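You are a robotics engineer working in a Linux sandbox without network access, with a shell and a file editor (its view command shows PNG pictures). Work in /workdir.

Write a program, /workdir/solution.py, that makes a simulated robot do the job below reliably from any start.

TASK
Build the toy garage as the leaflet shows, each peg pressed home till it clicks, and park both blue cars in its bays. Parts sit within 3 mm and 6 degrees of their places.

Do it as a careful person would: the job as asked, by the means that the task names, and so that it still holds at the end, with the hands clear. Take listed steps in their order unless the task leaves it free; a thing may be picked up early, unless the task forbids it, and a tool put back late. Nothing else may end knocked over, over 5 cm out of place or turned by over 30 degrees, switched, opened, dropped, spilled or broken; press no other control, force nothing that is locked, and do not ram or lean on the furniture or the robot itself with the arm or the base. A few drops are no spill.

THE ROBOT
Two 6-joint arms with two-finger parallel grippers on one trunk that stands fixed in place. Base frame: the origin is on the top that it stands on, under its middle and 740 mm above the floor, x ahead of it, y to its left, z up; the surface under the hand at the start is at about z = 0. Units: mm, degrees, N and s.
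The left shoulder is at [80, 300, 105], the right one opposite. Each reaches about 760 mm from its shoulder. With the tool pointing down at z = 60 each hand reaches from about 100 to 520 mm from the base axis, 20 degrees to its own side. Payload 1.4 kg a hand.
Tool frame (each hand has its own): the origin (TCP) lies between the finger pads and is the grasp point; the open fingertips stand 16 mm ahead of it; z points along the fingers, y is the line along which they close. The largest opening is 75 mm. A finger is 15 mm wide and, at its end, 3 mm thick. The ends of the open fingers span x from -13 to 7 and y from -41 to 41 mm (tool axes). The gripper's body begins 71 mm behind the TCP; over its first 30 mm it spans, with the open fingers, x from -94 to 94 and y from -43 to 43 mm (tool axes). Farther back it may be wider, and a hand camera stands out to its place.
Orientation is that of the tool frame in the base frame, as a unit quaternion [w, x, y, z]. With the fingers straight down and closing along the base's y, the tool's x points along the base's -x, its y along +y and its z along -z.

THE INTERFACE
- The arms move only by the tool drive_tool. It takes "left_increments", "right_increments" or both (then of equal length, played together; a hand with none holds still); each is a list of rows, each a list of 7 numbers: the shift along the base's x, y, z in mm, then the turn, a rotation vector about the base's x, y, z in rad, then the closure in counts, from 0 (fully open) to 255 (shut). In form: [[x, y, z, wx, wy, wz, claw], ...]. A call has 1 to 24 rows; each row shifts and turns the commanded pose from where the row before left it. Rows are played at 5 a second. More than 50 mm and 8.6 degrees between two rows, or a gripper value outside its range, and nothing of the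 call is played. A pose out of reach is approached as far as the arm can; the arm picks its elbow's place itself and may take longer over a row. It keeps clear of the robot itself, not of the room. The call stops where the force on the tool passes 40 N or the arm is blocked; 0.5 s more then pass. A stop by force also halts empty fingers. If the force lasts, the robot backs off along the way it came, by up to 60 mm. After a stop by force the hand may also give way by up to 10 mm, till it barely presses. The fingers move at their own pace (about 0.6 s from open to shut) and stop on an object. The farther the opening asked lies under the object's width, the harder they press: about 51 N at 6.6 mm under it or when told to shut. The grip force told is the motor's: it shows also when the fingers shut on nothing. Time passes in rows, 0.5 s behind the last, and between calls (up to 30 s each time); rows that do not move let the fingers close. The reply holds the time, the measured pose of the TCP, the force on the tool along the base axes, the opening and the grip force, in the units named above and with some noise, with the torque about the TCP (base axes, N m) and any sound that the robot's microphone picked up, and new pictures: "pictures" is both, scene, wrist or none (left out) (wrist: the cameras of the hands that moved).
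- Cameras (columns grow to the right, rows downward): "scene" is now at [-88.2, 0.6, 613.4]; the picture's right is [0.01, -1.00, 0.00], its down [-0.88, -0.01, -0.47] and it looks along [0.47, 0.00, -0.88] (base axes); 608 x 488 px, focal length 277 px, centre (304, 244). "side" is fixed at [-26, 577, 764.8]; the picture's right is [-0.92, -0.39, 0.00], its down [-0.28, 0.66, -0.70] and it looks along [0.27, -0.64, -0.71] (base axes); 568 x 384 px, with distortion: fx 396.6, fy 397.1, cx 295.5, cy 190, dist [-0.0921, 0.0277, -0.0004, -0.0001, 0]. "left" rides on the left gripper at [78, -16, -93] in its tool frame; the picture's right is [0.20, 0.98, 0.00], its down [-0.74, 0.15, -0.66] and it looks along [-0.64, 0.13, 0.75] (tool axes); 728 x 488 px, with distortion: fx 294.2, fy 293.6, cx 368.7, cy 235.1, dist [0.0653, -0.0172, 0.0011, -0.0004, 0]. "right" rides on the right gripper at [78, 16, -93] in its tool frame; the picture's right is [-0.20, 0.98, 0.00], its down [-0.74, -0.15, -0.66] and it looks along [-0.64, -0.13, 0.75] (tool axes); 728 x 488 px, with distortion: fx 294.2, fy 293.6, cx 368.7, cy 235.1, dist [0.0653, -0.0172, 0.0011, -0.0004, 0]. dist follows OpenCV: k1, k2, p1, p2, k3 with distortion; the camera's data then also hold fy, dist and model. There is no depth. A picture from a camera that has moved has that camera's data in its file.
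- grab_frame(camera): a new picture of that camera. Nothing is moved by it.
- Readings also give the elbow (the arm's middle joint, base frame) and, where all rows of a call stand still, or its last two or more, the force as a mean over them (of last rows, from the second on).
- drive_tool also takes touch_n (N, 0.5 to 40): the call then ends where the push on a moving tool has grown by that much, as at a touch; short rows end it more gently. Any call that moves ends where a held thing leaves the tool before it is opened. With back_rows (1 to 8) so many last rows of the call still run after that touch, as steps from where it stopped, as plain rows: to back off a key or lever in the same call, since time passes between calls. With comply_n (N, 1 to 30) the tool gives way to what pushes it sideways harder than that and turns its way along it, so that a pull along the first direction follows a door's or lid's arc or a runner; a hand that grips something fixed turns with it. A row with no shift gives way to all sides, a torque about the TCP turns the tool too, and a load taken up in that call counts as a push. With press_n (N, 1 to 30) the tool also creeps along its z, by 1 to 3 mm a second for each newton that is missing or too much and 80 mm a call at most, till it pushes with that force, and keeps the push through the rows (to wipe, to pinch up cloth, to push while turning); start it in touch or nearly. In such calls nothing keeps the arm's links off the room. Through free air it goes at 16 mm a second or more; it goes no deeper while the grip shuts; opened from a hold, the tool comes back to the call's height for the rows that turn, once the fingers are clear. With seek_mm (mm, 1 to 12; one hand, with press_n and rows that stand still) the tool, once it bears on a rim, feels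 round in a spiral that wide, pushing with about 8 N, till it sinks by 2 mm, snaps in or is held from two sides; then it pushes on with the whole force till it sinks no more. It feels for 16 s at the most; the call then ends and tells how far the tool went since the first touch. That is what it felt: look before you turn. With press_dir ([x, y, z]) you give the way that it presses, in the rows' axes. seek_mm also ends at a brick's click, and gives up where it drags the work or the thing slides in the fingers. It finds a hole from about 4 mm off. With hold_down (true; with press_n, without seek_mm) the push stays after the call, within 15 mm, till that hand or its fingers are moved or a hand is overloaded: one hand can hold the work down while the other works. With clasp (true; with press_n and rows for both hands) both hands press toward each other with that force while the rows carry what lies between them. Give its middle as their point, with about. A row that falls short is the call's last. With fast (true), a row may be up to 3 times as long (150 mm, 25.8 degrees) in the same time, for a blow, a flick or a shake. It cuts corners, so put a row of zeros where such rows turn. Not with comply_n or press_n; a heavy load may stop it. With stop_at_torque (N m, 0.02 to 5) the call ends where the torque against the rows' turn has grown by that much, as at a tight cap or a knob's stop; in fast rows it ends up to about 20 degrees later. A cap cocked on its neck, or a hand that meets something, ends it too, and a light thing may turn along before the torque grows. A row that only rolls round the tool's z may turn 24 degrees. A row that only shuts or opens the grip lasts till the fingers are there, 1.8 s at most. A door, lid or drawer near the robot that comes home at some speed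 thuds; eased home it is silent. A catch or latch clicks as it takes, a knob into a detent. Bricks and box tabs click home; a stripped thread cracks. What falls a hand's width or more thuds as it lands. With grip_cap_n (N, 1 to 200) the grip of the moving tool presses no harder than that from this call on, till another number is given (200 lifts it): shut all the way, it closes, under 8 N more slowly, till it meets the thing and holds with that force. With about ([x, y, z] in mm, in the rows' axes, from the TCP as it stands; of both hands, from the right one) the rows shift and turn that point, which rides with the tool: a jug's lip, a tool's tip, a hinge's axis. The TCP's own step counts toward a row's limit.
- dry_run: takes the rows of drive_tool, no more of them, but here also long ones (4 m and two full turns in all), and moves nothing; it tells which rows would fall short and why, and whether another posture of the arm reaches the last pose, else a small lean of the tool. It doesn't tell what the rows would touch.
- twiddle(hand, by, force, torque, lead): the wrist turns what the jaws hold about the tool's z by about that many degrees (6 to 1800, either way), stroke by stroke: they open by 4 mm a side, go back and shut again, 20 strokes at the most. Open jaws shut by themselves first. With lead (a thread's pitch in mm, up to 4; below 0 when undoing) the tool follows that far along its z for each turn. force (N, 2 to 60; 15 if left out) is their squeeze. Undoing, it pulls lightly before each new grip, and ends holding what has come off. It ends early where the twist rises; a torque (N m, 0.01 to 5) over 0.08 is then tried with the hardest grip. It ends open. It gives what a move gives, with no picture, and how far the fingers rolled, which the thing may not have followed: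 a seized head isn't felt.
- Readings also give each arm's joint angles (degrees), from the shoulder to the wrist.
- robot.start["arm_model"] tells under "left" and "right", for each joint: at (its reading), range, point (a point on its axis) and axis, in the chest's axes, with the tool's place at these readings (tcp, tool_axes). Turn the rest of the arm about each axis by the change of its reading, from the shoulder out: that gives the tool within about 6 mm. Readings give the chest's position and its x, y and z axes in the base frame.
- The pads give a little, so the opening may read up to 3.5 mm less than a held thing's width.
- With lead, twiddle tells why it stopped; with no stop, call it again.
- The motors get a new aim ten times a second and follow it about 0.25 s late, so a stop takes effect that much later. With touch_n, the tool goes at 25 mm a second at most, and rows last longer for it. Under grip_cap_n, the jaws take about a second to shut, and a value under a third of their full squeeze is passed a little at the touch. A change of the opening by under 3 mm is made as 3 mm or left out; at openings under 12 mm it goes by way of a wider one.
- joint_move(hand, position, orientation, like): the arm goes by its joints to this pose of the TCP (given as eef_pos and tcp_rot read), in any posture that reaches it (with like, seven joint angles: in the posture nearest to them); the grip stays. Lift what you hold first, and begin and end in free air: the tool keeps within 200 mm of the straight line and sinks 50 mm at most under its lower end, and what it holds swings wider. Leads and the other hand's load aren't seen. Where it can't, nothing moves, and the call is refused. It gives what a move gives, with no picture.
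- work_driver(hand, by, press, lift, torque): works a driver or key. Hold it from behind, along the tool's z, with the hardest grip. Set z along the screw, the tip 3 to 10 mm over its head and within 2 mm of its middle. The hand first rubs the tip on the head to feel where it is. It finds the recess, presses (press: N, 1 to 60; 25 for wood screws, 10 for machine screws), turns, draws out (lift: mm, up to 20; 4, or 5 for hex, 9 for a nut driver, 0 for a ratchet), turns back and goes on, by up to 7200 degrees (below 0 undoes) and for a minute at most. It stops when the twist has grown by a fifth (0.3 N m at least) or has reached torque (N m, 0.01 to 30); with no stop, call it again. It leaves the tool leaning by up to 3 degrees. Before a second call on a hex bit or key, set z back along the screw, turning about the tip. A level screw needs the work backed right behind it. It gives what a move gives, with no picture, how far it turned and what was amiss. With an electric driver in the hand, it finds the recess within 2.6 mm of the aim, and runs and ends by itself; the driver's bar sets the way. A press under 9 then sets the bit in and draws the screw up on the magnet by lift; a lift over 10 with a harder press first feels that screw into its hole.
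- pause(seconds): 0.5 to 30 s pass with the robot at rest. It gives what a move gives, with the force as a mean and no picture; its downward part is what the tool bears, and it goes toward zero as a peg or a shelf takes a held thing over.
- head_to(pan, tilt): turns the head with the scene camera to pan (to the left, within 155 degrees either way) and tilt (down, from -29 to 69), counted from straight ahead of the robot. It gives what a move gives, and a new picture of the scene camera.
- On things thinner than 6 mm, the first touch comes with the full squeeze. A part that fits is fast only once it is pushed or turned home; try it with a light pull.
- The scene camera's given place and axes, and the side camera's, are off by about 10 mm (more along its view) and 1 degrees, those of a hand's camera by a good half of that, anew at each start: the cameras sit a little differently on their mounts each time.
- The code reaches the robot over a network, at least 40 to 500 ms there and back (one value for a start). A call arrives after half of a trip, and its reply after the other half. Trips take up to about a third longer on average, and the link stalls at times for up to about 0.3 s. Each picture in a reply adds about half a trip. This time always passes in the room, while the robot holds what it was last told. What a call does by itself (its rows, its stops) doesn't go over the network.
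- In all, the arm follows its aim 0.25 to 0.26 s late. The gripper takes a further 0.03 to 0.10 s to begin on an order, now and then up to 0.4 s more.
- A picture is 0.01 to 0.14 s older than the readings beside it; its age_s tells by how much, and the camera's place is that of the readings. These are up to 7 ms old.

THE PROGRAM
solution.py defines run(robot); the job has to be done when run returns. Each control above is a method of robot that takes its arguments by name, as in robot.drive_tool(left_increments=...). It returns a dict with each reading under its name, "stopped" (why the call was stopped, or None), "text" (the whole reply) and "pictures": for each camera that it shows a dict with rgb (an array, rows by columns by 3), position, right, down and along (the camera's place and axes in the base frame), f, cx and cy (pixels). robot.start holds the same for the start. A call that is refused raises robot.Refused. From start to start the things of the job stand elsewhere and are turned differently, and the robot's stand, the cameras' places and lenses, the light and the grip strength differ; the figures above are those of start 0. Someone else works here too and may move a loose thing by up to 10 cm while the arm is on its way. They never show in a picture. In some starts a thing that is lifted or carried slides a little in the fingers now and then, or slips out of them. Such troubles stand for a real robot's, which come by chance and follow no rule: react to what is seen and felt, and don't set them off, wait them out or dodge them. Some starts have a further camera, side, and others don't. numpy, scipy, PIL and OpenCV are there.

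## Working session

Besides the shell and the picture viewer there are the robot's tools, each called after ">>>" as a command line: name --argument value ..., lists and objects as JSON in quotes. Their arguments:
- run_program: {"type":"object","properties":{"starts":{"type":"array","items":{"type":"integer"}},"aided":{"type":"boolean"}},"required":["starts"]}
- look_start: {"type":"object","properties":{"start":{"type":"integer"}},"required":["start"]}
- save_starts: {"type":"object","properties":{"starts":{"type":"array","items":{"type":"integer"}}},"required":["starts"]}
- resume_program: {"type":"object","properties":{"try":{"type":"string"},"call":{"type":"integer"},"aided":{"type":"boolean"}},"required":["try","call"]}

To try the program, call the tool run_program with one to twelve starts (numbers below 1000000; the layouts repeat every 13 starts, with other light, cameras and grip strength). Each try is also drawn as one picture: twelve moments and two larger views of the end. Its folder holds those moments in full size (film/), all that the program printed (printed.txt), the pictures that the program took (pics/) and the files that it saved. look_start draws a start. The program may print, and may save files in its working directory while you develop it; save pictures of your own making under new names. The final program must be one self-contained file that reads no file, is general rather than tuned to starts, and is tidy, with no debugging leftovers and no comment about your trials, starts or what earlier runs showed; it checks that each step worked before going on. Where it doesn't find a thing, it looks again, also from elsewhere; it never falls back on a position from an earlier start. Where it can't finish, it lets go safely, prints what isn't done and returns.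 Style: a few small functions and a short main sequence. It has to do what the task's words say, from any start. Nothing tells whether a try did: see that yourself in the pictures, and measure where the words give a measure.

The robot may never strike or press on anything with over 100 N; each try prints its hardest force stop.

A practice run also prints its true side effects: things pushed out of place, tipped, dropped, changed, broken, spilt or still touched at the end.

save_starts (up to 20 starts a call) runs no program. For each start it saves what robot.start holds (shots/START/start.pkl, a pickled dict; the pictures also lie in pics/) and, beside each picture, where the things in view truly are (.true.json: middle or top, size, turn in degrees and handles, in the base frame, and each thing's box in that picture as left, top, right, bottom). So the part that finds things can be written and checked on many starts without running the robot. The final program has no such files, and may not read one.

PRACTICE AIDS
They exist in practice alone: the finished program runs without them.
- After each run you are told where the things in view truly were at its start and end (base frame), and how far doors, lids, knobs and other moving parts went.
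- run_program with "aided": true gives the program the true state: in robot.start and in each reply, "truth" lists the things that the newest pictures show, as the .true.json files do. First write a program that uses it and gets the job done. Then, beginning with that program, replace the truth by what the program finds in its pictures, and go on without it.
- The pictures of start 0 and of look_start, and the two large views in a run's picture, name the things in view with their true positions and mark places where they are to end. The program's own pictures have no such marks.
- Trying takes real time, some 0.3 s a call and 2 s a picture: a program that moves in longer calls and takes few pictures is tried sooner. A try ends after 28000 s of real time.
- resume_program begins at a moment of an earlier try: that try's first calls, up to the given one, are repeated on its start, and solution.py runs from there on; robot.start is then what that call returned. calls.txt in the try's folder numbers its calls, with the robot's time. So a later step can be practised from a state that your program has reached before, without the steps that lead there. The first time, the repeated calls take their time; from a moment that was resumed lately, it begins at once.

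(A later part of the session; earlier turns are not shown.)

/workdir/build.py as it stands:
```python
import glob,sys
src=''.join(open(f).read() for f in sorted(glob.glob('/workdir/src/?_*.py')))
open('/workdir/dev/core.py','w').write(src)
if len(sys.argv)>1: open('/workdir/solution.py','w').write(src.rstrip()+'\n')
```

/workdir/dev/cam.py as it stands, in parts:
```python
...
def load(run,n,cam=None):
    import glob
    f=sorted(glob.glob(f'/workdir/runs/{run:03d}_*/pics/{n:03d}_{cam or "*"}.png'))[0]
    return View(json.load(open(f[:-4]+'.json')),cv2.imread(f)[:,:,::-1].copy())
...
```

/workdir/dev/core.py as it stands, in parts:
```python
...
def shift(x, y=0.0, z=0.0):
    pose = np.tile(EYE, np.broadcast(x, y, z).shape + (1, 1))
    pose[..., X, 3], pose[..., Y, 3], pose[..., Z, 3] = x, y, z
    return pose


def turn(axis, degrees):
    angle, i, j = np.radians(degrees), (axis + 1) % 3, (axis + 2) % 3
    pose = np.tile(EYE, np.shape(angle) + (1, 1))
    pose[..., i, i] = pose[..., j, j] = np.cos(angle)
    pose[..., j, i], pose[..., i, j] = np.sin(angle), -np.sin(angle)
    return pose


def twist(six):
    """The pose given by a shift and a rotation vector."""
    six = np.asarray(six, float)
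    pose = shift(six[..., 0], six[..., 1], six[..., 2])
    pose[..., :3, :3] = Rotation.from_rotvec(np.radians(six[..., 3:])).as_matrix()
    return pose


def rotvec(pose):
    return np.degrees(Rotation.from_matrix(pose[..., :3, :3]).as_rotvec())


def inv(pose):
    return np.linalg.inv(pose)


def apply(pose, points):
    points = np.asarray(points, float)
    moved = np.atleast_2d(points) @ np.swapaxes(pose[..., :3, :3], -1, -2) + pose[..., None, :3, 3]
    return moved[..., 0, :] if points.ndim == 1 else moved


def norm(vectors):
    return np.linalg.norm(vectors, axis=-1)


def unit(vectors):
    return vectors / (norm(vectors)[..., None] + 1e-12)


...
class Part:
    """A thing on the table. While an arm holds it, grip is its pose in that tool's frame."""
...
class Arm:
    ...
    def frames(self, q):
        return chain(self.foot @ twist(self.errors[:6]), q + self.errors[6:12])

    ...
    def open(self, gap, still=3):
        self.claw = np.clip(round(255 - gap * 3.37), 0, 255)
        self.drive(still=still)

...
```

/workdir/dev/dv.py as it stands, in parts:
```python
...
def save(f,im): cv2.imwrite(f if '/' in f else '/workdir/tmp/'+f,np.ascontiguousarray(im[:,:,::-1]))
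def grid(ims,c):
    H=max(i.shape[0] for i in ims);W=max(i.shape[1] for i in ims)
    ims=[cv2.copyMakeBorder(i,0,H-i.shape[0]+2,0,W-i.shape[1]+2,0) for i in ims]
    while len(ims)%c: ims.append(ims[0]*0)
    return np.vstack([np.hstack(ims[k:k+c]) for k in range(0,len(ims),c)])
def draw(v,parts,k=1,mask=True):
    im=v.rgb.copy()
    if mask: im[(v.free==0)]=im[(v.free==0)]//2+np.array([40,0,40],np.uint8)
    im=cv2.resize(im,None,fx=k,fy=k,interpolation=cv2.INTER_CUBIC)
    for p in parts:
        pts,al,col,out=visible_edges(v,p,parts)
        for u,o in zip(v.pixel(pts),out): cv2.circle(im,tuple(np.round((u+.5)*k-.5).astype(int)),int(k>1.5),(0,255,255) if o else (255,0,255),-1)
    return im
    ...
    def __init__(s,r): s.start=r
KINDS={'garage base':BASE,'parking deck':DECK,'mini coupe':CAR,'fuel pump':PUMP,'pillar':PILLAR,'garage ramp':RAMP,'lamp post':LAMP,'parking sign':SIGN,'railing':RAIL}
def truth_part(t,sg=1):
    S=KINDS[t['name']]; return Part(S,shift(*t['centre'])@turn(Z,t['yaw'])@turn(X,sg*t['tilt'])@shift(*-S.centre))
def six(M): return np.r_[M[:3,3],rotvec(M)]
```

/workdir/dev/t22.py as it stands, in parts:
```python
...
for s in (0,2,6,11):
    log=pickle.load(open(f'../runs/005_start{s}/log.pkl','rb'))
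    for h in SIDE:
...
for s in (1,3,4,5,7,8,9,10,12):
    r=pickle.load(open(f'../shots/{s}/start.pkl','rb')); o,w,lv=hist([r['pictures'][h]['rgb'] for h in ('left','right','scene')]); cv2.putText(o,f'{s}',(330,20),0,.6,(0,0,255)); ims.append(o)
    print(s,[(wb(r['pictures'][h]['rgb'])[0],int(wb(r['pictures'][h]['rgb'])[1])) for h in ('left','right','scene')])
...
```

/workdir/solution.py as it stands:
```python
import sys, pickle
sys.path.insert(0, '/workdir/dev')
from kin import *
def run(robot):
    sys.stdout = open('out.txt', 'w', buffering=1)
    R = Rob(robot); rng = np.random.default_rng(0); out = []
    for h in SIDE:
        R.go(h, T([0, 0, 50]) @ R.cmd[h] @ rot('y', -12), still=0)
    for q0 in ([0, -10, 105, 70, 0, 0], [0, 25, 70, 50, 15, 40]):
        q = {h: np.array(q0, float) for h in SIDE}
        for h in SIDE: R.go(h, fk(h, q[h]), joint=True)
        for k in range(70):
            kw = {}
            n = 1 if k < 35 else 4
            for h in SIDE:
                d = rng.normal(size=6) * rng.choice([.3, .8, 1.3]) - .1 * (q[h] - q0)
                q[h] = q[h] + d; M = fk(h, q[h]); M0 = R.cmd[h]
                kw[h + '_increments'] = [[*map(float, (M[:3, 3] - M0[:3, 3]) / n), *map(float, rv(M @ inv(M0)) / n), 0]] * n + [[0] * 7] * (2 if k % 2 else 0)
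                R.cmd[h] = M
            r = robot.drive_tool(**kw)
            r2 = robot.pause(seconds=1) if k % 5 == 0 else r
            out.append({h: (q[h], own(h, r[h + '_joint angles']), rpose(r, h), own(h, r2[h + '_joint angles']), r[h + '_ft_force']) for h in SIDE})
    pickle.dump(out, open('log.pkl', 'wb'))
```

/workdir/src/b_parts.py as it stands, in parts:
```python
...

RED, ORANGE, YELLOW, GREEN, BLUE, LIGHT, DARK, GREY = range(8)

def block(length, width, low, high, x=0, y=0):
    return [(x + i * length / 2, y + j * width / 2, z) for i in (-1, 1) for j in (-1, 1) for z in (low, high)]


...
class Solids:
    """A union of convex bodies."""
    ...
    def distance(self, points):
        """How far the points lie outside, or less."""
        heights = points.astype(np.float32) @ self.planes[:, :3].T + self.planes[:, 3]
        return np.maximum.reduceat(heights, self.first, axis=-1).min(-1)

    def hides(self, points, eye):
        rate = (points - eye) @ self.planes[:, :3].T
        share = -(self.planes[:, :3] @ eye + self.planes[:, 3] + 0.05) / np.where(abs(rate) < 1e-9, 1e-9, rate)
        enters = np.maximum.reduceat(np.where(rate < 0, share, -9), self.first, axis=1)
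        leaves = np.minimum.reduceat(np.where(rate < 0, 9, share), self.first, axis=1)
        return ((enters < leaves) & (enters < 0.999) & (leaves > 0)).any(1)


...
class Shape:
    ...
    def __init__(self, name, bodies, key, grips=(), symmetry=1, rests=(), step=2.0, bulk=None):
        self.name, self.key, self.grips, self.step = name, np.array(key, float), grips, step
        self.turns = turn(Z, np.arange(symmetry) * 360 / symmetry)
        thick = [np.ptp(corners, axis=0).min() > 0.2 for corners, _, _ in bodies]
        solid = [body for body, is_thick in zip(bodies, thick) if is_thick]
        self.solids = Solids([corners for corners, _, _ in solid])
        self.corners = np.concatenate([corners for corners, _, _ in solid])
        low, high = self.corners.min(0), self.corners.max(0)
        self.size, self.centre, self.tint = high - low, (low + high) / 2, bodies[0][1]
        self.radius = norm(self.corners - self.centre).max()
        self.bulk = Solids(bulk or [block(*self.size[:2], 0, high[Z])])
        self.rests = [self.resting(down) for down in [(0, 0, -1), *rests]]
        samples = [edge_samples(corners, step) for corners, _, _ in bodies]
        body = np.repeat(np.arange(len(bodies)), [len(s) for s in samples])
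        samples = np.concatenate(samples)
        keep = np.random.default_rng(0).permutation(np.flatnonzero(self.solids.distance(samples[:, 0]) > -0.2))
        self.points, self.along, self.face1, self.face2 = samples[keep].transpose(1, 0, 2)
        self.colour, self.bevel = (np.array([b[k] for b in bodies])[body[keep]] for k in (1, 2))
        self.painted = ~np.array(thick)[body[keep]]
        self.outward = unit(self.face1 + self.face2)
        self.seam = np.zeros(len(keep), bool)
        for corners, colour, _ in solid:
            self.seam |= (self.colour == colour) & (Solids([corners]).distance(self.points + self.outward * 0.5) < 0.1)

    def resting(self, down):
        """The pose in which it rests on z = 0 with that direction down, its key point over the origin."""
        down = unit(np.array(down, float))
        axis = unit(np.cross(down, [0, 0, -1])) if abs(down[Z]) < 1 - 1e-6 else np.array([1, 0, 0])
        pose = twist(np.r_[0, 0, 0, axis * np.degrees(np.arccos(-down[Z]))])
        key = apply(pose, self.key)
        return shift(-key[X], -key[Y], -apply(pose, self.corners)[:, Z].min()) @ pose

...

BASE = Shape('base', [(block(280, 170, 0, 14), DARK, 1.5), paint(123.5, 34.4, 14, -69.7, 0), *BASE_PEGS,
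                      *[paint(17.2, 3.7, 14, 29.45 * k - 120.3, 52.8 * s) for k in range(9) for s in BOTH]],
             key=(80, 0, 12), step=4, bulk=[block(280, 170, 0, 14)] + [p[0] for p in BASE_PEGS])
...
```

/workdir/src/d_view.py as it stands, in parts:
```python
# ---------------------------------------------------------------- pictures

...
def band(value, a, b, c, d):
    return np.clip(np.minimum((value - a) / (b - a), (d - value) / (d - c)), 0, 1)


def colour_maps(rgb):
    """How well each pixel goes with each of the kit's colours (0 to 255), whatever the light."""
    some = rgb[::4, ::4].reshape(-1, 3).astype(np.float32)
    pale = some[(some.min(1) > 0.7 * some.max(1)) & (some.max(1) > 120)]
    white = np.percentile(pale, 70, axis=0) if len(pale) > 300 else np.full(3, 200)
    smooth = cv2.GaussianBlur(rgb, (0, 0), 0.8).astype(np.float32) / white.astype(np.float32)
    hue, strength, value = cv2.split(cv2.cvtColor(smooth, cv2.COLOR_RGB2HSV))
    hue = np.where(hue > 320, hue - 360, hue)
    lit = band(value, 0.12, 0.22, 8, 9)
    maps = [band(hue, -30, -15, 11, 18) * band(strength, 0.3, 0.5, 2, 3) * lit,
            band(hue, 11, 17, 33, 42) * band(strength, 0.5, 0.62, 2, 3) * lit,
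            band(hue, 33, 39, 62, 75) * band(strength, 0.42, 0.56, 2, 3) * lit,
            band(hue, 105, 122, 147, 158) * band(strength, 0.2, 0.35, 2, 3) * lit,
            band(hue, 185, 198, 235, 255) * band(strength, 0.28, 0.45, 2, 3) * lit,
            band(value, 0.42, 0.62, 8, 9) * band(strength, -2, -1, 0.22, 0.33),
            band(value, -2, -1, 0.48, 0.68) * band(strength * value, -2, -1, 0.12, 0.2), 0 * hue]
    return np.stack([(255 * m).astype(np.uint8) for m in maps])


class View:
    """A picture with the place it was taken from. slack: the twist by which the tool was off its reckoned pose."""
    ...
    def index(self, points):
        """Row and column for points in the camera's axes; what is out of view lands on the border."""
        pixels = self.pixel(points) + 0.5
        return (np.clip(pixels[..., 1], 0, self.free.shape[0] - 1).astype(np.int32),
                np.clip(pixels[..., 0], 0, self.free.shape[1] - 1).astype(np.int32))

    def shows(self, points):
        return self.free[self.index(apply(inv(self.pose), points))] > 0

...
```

View /workdir/tmp/m.png

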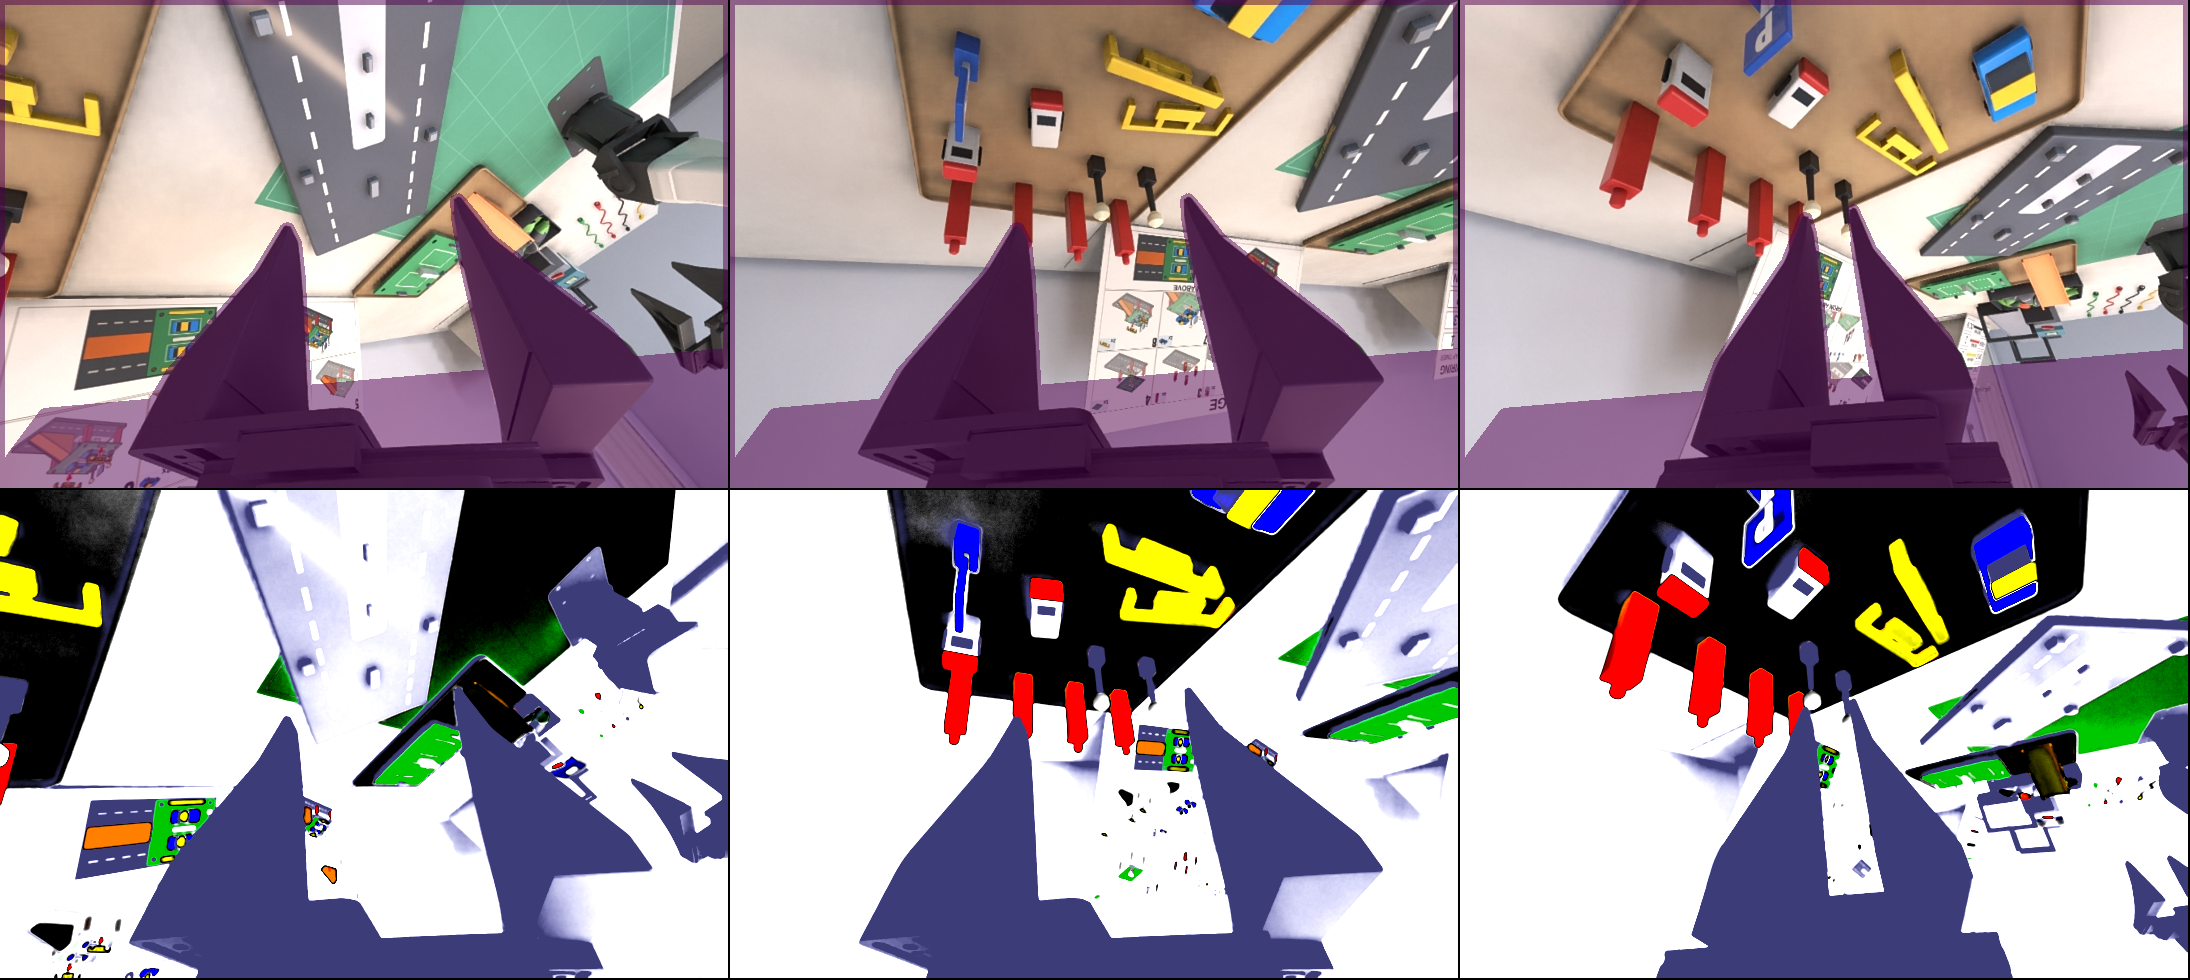

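View /workdir/start0/pics/000_scene.png

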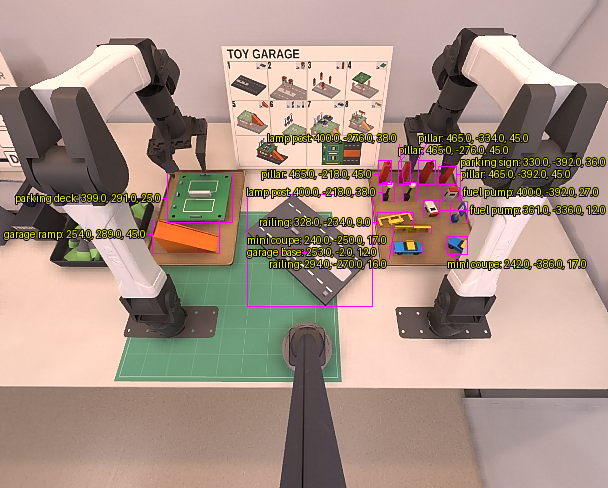

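```bash
cd /workdir/dev; ls ../shots/0 ../shots/0/pics; python - <<'E'
from dv import *
import glob
print(open(glob.glob('../shots/0/pics/*scene*true.json')[0]).read()[:600])
def hsv(rgb):
    some = rgb[::4, ::4].reshape(-1, 3).astype(np.float32)
    pale = some[(some.min(1) > 0.7 * some.max(1)) & (some.max(1) > 120)]
    white = np.percentile(pale, 70, axis=0)
    return cv2.cvtColor(cv2.GaussianBlur(rgb,(0,0),.8).astype(np.float32)/white.astype(np.float32),cv2.COLOR_RGB2HSV),white
for s in range(13):
    st=pickle.load(open(f'../shots/{s}/start.pkl','rb'))
    T=json.load(open(glob.glob(f'../shots/{s}/pics/*scene*true.json')[0]))
    T=T['things'] if isinstance(T,dict) else T
    b=[t for t in T if t['name']=='garage base'][0]; P=truth_part(b)
    v=View(st['pictures']['scene']); H,w=hsv(v.rgb)
    pts=apply(inv(v.pose)@P.pose,[(x,y,14) for x in range(20,120,10) for y in (-30,-15,0,15,30)])
    print(s,w,np.percentile(H[v.index(pts)],[20,50,80],axis=0).ravel())
for s in (0,2,11,6):
    log=pickle.load(open(f'../runs/005_start{s}/log.pkl','rb'))
    for h in ('left','right'):
        out=[]
        for r in [r for r in log if r.get('hand')==h and h in r.get('pictures',{})][:16:2]:
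            H,w=hsv(r['pictures'][h]['rgb']); H=H[:230].reshape(-1,3); m=(H[:,0]>200)&(H[:,0]<250)&(H[:,1]>.1)&(H[:,1]<.35)&(H[:,2]<.85)
            if m.sum()>3000: out.append(np.median(H[m],0)[1:].round(2))
        print(s,h,np.array(out).T.tolist().__repr__()[:0],np.array(out).T.ravel())
E
```

```text
../shots/0:
pics
start.pkl

../shots/0/pics:
000_left.json
000_left.png
000_left.true.json
000_right.json
000_right.png
000_right.true.json
000_scene.json
000_scene.png
000_scene.true.json
000_side.json
000_side.png
000_side.true.json
{"time_s": 0.0, "things": [{"name": "garage base", "centre": [253.0, -2.0, 12.0], "size": [280.0, 170.0, 24.0], "yaw": 46.0, "tilt": 0, "foot_top_z": [0.0, 24.0], "box": [247, 194, 372, 306]}, {"name": "parking deck", "centre": [399.0, 291.0, 25.0], "size": [150.0, 164.0, 22.0], "yaw": -90.0, "tilt": 0, "foot_top_z": [14.0, 36.0], "box": [167, 173, 232, 222]}, {"name": "mini coupe", "centre": [240.0, -250.0, 17.0], "size": [66.0, 32.0, 26.0], "yaw": -90.0, "tilt": 0, "foot_top_z": [4.0, 30.0], "box": [393, 241, 422, 255]}, {"name": "mini coupe", "centre": [242.0, -386.0, 17.0], "size": [66.0, 
0 [232. 198. 184.] [229.85   0.08   0.55 232.34   0.08   0.56 236.39   0.09   0.57]
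1 [206.9 208.  214. ] [231.21   0.09   0.49 231.78   0.1    0.52 236.85   0.11   0.54]
2 [174. 178. 189.] [217.95   0.11   0.54 219.69   0.12   0.55 224.68   0.12   0.57]
3 [217. 209. 212.] [222.22   0.08   0.5  225.45   0.09   0.53 229.72   0.1    0.6 ]
4 [177. 174. 175.] [219.45   0.11   0.53 222.57   0.12   0.55 225.06   0.13   0.57]
5 [204. 206. 211.] [228.98   0.09   0.53 230.17   0.1    0.55 234.25   0.11   0.57]
6 [197. 185. 183.] [215.16   0.13   0.48 217.97   0.14   0.54 221.23   0.15   0.57]
7 [199. 190. 187.] [226.66   0.1    0.54 228.19   0.11   0.56 232.29   0.11   0.57]
8 [211. 188. 174.] [227.62   0.07   0.5  232.72   0.09   0.51 236.91   0.1    0.52]
9 [208. 211. 226.] [225.33   0.08   0.56 230.4    0.08   0.57 232.14   0.09   0.58]
10 [213.8 208.  198. ] [229.82   0.09   0.47 231.56   0.09   0.48 236.49   0.1    0.5 ]
11 [199. 193. 203.] [246.46   0.02   0.58 254.95   0.03   0.59 281.55   0.04   0.6 ]
12 [203. 208. 217.] [225.77   0.04   0.52 230.9    0.07   0.54 236.86   0.09   0.56]
0 left  [0.17 0.14 0.16 0.2  0.12 0.16 0.16 0.13 0.51 0.51 0.51 0.51 0.52 0.51 0.51 0.53]
0 right  [0.14 0.14 0.14 0.16 0.14 0.13 0.12 0.16 0.59 0.5  0.52 0.51 0.54 0.54 0.52 0.53]
2 left  [0.14 0.16 0.15 0.11 0.13 0.17 0.14 0.15 0.45 0.47 0.46 0.48 0.51 0.46 0.47 0.51]
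2 right  [0.12 0.6 ]
11 left  [0.12 0.12 0.11 0.12 0.12 0.11 0.12 0.11 0.66 0.67 0.69 0.61 0.64 0.64 0.74 0.71]
11 right  [0.14 0.2  0.21 0.18 0.16 0.16 0.16 0.17 0.49 0.51 0.49 0.51 0.46 0.49 0.48 0.49]
6 left  [0.15 0.15 0.15 0.11 0.15 0.14 0.12 0.12 0.5  0.5  0.52 0.47 0.52 0.51 0.47 0.51]
6 right  [0.11 0.11 0.11 0.46 0.59 0.41]
```

```bash
cd /workdir; python - <<'E'
import re
p='src/b_parts.py'; s=open(p).read()
s=s.replace("RED, ORANGE, YELLOW, GREEN, BLUE, LIGHT, DARK, GREY = range(8)","RED, ORANGE, YELLOW, GREEN, BLUE, LIGHT, SLATE, DARK, GREY = range(9)\nSIGHTS = unit(np.array([(np.cos(2.4 * k), np.sin(2.4 * k), np.tan(np.arcsin(k / 80))) for k in range(-79, 80)]))")
s=s.replace("(block(280, 170, 0, 14), DARK, 1.5)","(block(280, 170, 0, 14), SLATE, 1.5)")
s=s.replace("""            self.seam |= (self.colour == colour) & (Solids([corners]).distance(self.points + self.outward * 0.5) < 0.1)
""","""            self.seam |= (self.colour == colour) & (Solids([corners]).distance(self.points + self.outward * 0.5) < 0.1)
        self.depth = np.array([min(w for w in np.ptp(b[0], axis=0) if w > 0.2) / 2 for b in bodies])[body[keep]]
        self.outlines = np.array([self.outline(sight) for sight in SIGHTS])

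    def outline(self, sight):
        \"\"\"The samples at which a colour ends, seen from that direction.\"\"\"
        k = np.flatnonzero((self.face1 @ sight * (self.face2 @ sight) < 0) & ~self.seam & (self.colour != GREY))[:240]
        return np.resize(k[~self.solids.hides(self.points[k], self.centre + 1000 * sight)], 160)
""")
open(p,'w').write(s)
p='src/d_view.py'; s=open(p).read()
s=s.replace("""            band(value, 0.42, 0.62, 8, 9) * band(strength, -2, -1, 0.22, 0.33),
            band(value, -2, -1, 0.48, 0.68) * band(strength * value, -2, -1, 0.12, 0.2), 0 * hue]""",
"""            band(value, 0.5, 0.78, 8, 9) * band(strength, -2, -1, 0.22, 0.33),
            band(value, 0.25, 0.38, 0.68, 0.88) * band(strength, -2, -1, 0.22, 0.32),
            band(value, -2, -1, 0.35, 0.6) * band(strength * value, -2, -1, 0.12, 0.2), 0 * hue]""")
open(p,'w').write(s)
E
cat > src/e_find.py <<'E'
# ---------------------------------------------------------------- finding parts

def overlap(view, shape, poses, count, margin):
    """For poses in the camera's axes: how well the outline borders on its colours, and how much of it is in view."""
    rot, place = poses[:, :3, :3], poses[:, None, :3, 3]
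    middle = apply(poses, shape.centre)
    sight = -(middle[:, None] @ rot)[:, 0]
    k = shape.outlines[(sight @ SIGHTS.T).argmax(1), :count]
    across = np.cross(shape.along[k], unit(sight)[:, None])
    across /= np.copysign(np.maximum(norm(across), 0.2), (across * shape.outward[k]).sum(-1))[..., None]
    points, across = (v @ np.swapaxes(rot, 1, 2) for v in (shape.points[k], across))
    inner = view.index(points + place - across * np.minimum(margin, shape.depth[k])[..., None])
    outer = view.index(points + place + across * margin)
    fit = view.colours[(shape.colour[k], *inner)] / 255 * (1 - view.colours[(shape.colour[k], *outer)] / 400)
    weight = view.free[inner] * (200 / np.maximum(norm(middle), 200)[:, None]) ** 2 / count
    return np.array([(fit * weight).sum(1), weight.sum(1)])


def match(views, shape, poses, count, margin):
    """How well the shape fits the views in each of these poses (0 to 1)."""
    scores = []
    for some in np.array_split(poses, len(poses) * count // 60000 + 1):
        fit, seen = sum(overlap(view, shape, inv(view.pose) @ some, count, margin) for view in views)
        scores.append(fit / (seen + 0.01))
    return np.concatenate(scores)


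def climb(score, spread, margins, count=120):
    """The twist of about that spread with the best score(twists as poses, margin), by ever narrower sampling."""
    rng, mean, scatter = np.random.default_rng(0), np.zeros(6), np.diag(np.square(spread))
    for margin in margins:
        tries = rng.multivariate_normal(mean, scatter, count)
        tries[0] = mean
        best = tries[np.argsort(-score(twist(tries), margin))[:count // 8]]
        mean, scatter = best.mean(0), 0.25 * scatter + 0.75 * np.cov(best.T)
    return mean


def align(view, parts, spread):
    """Corrects a view's pose roughly, by the parts that it shows. Returns how well they fit then."""
    pivot = shift(*np.mean([part.centre for part in parts], 0))

    def score(moves, margin):
        fit, seen = sum(overlap(view, p.shape, inv(pivot @ moves @ inv(pivot) @ view.pose) @ p.pose, 160 // len(parts),
                                margin) * p.shape.radius for p in parts)
        return fit / (seen + 3)

    move = twist(climb(score, spread, np.geomspace(max(spread[X], 2), 1.5, 14), 320))
    fit = score(move[None], 1.5)[0]
    slack = inv(view.arm.frames(view.q)[-1]) @ pivot @ move @ inv(pivot) @ view.tool
    view.slack = np.r_[slack[:3, 3], rotvec(slack)]
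    view.place()
    return fit


def candidates(views, shape, low, high, floor, taken=(), most=6):
    """The likeliest poses of a part that rests at that height, between two corners (x, y), with their scores."""
    step = max(2.5, shape.radius / 14)
    cells = np.mgrid[low[X]:high[X]:step, low[Y]:high[Y]:step, floor:floor + 1].reshape(3, -1).T
    poses = []
    for rest in shape.rests:
        keys, tinted, seen = cells + apply(rest, shape.key), 0, 0.1
        for view in views:
            spots = view.index(apply(inv(view.pose), keys))
            tinted, seen = tinted + view.colours[shape.tint][spots] / 255 * view.free[spots], seen + view.free[spots]
        k = np.flatnonzero(tinted / seen > 0.5)
        for part in taken:
            k = k[part.shape.bulk.distance(apply(inv(part.pose), keys[k])) > 2]
        k = k[np.argsort(-(tinted / (seen + 1))[k])[:2500]]
        upright = abs(rest[Z, Z]) > 0.999
        yaws = np.arange(0, 360 / (len(shape.turns) if upright else 1), np.clip(350 / shape.radius, 4, 12))
        poses.append((shift(*cells[k].T)[:, None] @ turn(Z, yaws) @ rest).reshape(-1, 4, 4))
    poses, found = np.concatenate(poses), []
    for count, kept in ((10, 3000), (40, 500)):
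        poses = poses[np.argsort(-match(views, shape, poses, count, step))[:kept]] if len(poses) else poses
    while len(poses) and len(found) < most:
        pivot = shift(*apply(poses[0], shape.centre))
        pose = inv(pivot) @ poses[0]
        move = climb(lambda moves, margin: match(views, shape, pivot @ moves @ pose, 80, margin),
                     [step, step, 0, 0, 0, 5], np.geomspace(step, 1.2, 5), 48)
        pose = pivot @ twist(move) @ pose
        found.append((match(views, shape, pose[None], 160, 1.2)[0], pose))
        poses = poses[distance_between(shape, poses[0], poses) > 3 * step + 2]
    return sorted(found, key=lambda pair: -pair[0])


def distance_between(shape, pose, others):
    """How far a corner of the part moves at most from the pose to the others, as far as one can tell."""
    corners = np.array(block(*shape.size[:2], 0, shape.size[Z]))
    return np.min([norm(apply(others, corners) - apply(pose @ same, corners)).max(-1) for same in shape.turns], 0)


E
python build.py; cd dev; cat > u2.py <<'E'
import time; t=time.time()
from dv import *
print('import',time.time()-t)
import glob
for s in range(13):
    st=pickle.load(open(f'../shots/{s}/start.pkl','rb'))
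    T=json.load(open(glob.glob(f'../shots/{s}/pics/*scene*true.json')[0]))['things']
    b=[t for t in T if t['name']=='garage base'][0]
    v=View(st['pictures']['scene']); t=time.time()
    c=candidates([v],BASE,(100,-400),(520,420),0)
    print(s,b['centre'],b['yaw'],[(round(sc,2),*six(p)[[0,1,5]].round().astype(int).tolist()) for sc,p in c[:4]],round(time.time()-t,1))
E
python u2.py | sed 's/np.float64//g'
```

```text
import 0.4804387092590332
0 [253.0, -2.0, 12.0] 46.0 [((0.38), 240, -4, 45), ((0.38), 240, -4, 45), ((0.32), 200, -45, 45), ((0.32), 191, -51, -135)] 0.1
1 [321.0, 208.0, 12.0] -162.0 [((0.48), 332, 227, -161), ((0.43), 386, 245, -162), ((0.39), 333, 228, 18), ((0.35), 392, 246, 18)] 0.1
2 [393.0, 190.0, 12.0] -98.0 [((0.48), 399, 210, -97), ((0.4), 403, 239, -97), ((0.35), 396, 181, -98), ((0.34), 411, 303, 83)] 0.1
3 [322.0, 212.0, 12.0] -16.0 [((0.38), 305, 193, -17), ((0.33), 311, 192, -18), ((0.32), 280, 201, -16), ((0.29), 417, 161, 163)] 0.1
4 [302.0, 201.0, 12.0] -90.0 [((0.46), 293, 187, -90), ((0.32), 294, 129, -90), ((0.31), 294, 188, 90), ((0.28), 296, 104, 90)] 0.1
5 [311.0, 198.0, 12.0] -176.0 [((0.41), 380, 206, 3), ((0.41), 340, 205, -177), ((0.4), 372, 207, -176), ((0.38), 288, 202, -177)] 0.1
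6 [297.0, 262.0, 12.0] -95.0 [((0.41), 300, 266, -95), ((0.35), 304, 327, -95), ((0.34), 296, 209, -95), ((0.33), 295, 185, 85)] 0.1
7 [241.0, 129.0, 12.0] -177.0 [((0.49), 246, 128, -177), ((0.41), 274, 129, -177), ((0.35), 335, 133, -177), ((0.35), 301, 131, -177)] 0.1
8 [297.0, 231.0, 12.0] 161.0 [((0.42), 301, 245, 161), ((0.36), 329, 235, 161), ((0.32), 384, 217, 162), ((0.28), 249, 264, -19)] 0.1
9 [220.0, -85.0, 12.0] -166.0 [((0.38), 221, -87, -166), ((0.36), 225, -87, -166), ((0.32), 240, -82, -166), ((0.32), 276, -73, -166)] 0.1
10 [333.0, 193.0, 12.0] 86.0 [((0.51), 335, 204, 85), ((0.5), 335, 205, 85), ((0.48), 335, 204, 85), ((0.36), 334, 200, -94)] 0.1
11 [265.0, -189.0, 12.0] 82.0 [((0.45), 282, -209, 82), ((0.43), 281, -210, 82), ((0.41), 281, -209, 83), ((0.36), 278, -236, 82)] 0.1
12 [308.0, -191.0, 12.0] -149.0 [((0.46), 311, -192, -149), ((0.44), 311, -192, -150), ((0.35), 360, -162, -148), ((0.35), 361, -161, -149)] 0.1
```

```bash
cd /workdir; python - <<'E'
p='src/e_find.py'; s=open(p).read()
s=s.replace("""    inner = view.index(points + place - across * np.minimum(margin, shape.depth[k])[..., None])
    outer = view.index(points + place + across * margin)
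""","""    margin = np.maximum(margin, 1.6 * middle[:, Z:] / view.focal[0])
    inner = view.index(points + place - across * np.minimum(margin, shape.depth[k])[..., None])
    outer = view.index(points + place + across * margin[..., None])
""")
open(p,'w').write(s)
E
python build.py; cd dev; python u2.py | sed 's/np.float64//g'; python - <<'E'
from dv import *
ims=[]
for s in (5,7,3,9):
    st=pickle.load(open(f'../shots/{s}/start.pkl','rb')); v=View(st['pictures']['scene'])
    c=candidates([v],BASE,(100,-400),(520,420),0)
    ims+=[draw(v,[Part(BASE,c[0][1])],1,False), np.repeat(v.colours[SLATE][...,None],3,2)]
save('m.png',grid(ims,4))
E
```

```text
import 0.4050893783569336
0 [253.0, -2.0, 12.0] 46.0 [((0.73), 239, -5, 46), ((0.73), 239, -5, 46), ((0.54), 199, -46, 46), ((0.49), 255, 13, -134)] 0.1
1 [321.0, 208.0, 12.0] -162.0 [((0.75), 332, 226, -161), ((0.6), 334, 227, 18), ((0.59), 387, 245, -162), ((0.53), 391, 246, 19)] 0.1
2 [393.0, 190.0, 12.0] -98.0 [((0.73), 400, 210, -97), ((0.56), 403, 238, -97), ((0.54), 396, 181, -98), ((0.49), 407, 265, -97)] 0.1
3 [322.0, 212.0, 12.0] -16.0 [((0.73), 309, 193, -17), ((0.72), 309, 193, -17), ((0.56), 280, 201, -17), ((0.44), 415, 162, 163)] 0.1
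4 [302.0, 201.0, 12.0] -90.0 [((0.75), 295, 186, -89), ((0.56), 296, 190, 90), ((0.49), 296, 129, -89), ((0.48), 296, 104, 90)] 0.1
5 [311.0, 198.0, 12.0] -176.0 [((0.6), 372, 207, -177), ((0.57), 378, 207, 3), ((0.56), 330, 204, -177), ((0.55), 290, 202, -177)] 0.1
6 [297.0, 262.0, 12.0] -95.0 [((0.7), 301, 267, -95), ((0.57), 302, 272, 86), ((0.54), 297, 208, -94), ((0.53), 305, 326, -94)] 0.1
7 [241.0, 129.0, 12.0] -177.0 [((0.75), 247, 127, -177), ((0.61), 275, 128, -177), ((0.51), 335, 132, -177), ((0.48), 295, 129, -177)] 0.1
8 [297.0, 231.0, 12.0] 161.0 [((0.64), 300, 244, 161), ((0.5), 328, 235, 161), ((0.45), 385, 217, 162), ((0.37), 255, 262, -20)] 0.1
9 [220.0, -85.0, 12.0] -166.0 [((0.75), 220, -87, -166), ((0.68), 223, -88, -166), ((0.55), 276, -73, -166), ((0.55), 275, -73, -166)] 0.1
10 [333.0, 193.0, 12.0] 86.0 [((0.71), 335, 204, 85), ((0.71), 336, 204, 85), ((0.7), 335, 203, 85), ((0.56), 335, 201, -95)] 0.1
11 [265.0, -189.0, 12.0] 82.0 [((0.77), 281, -209, 83), ((0.77), 281, -208, 83), ((0.73), 281, -209, 84), ((0.63), 277, -239, 82)] 0.1
12 [308.0, -191.0, 12.0] -149.0 [((0.77), 312, -192, -148), ((0.77), 312, -192, -149), ((0.56), 363, -161, -149), ((0.56), 363, -161, -148)] 0.1
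```

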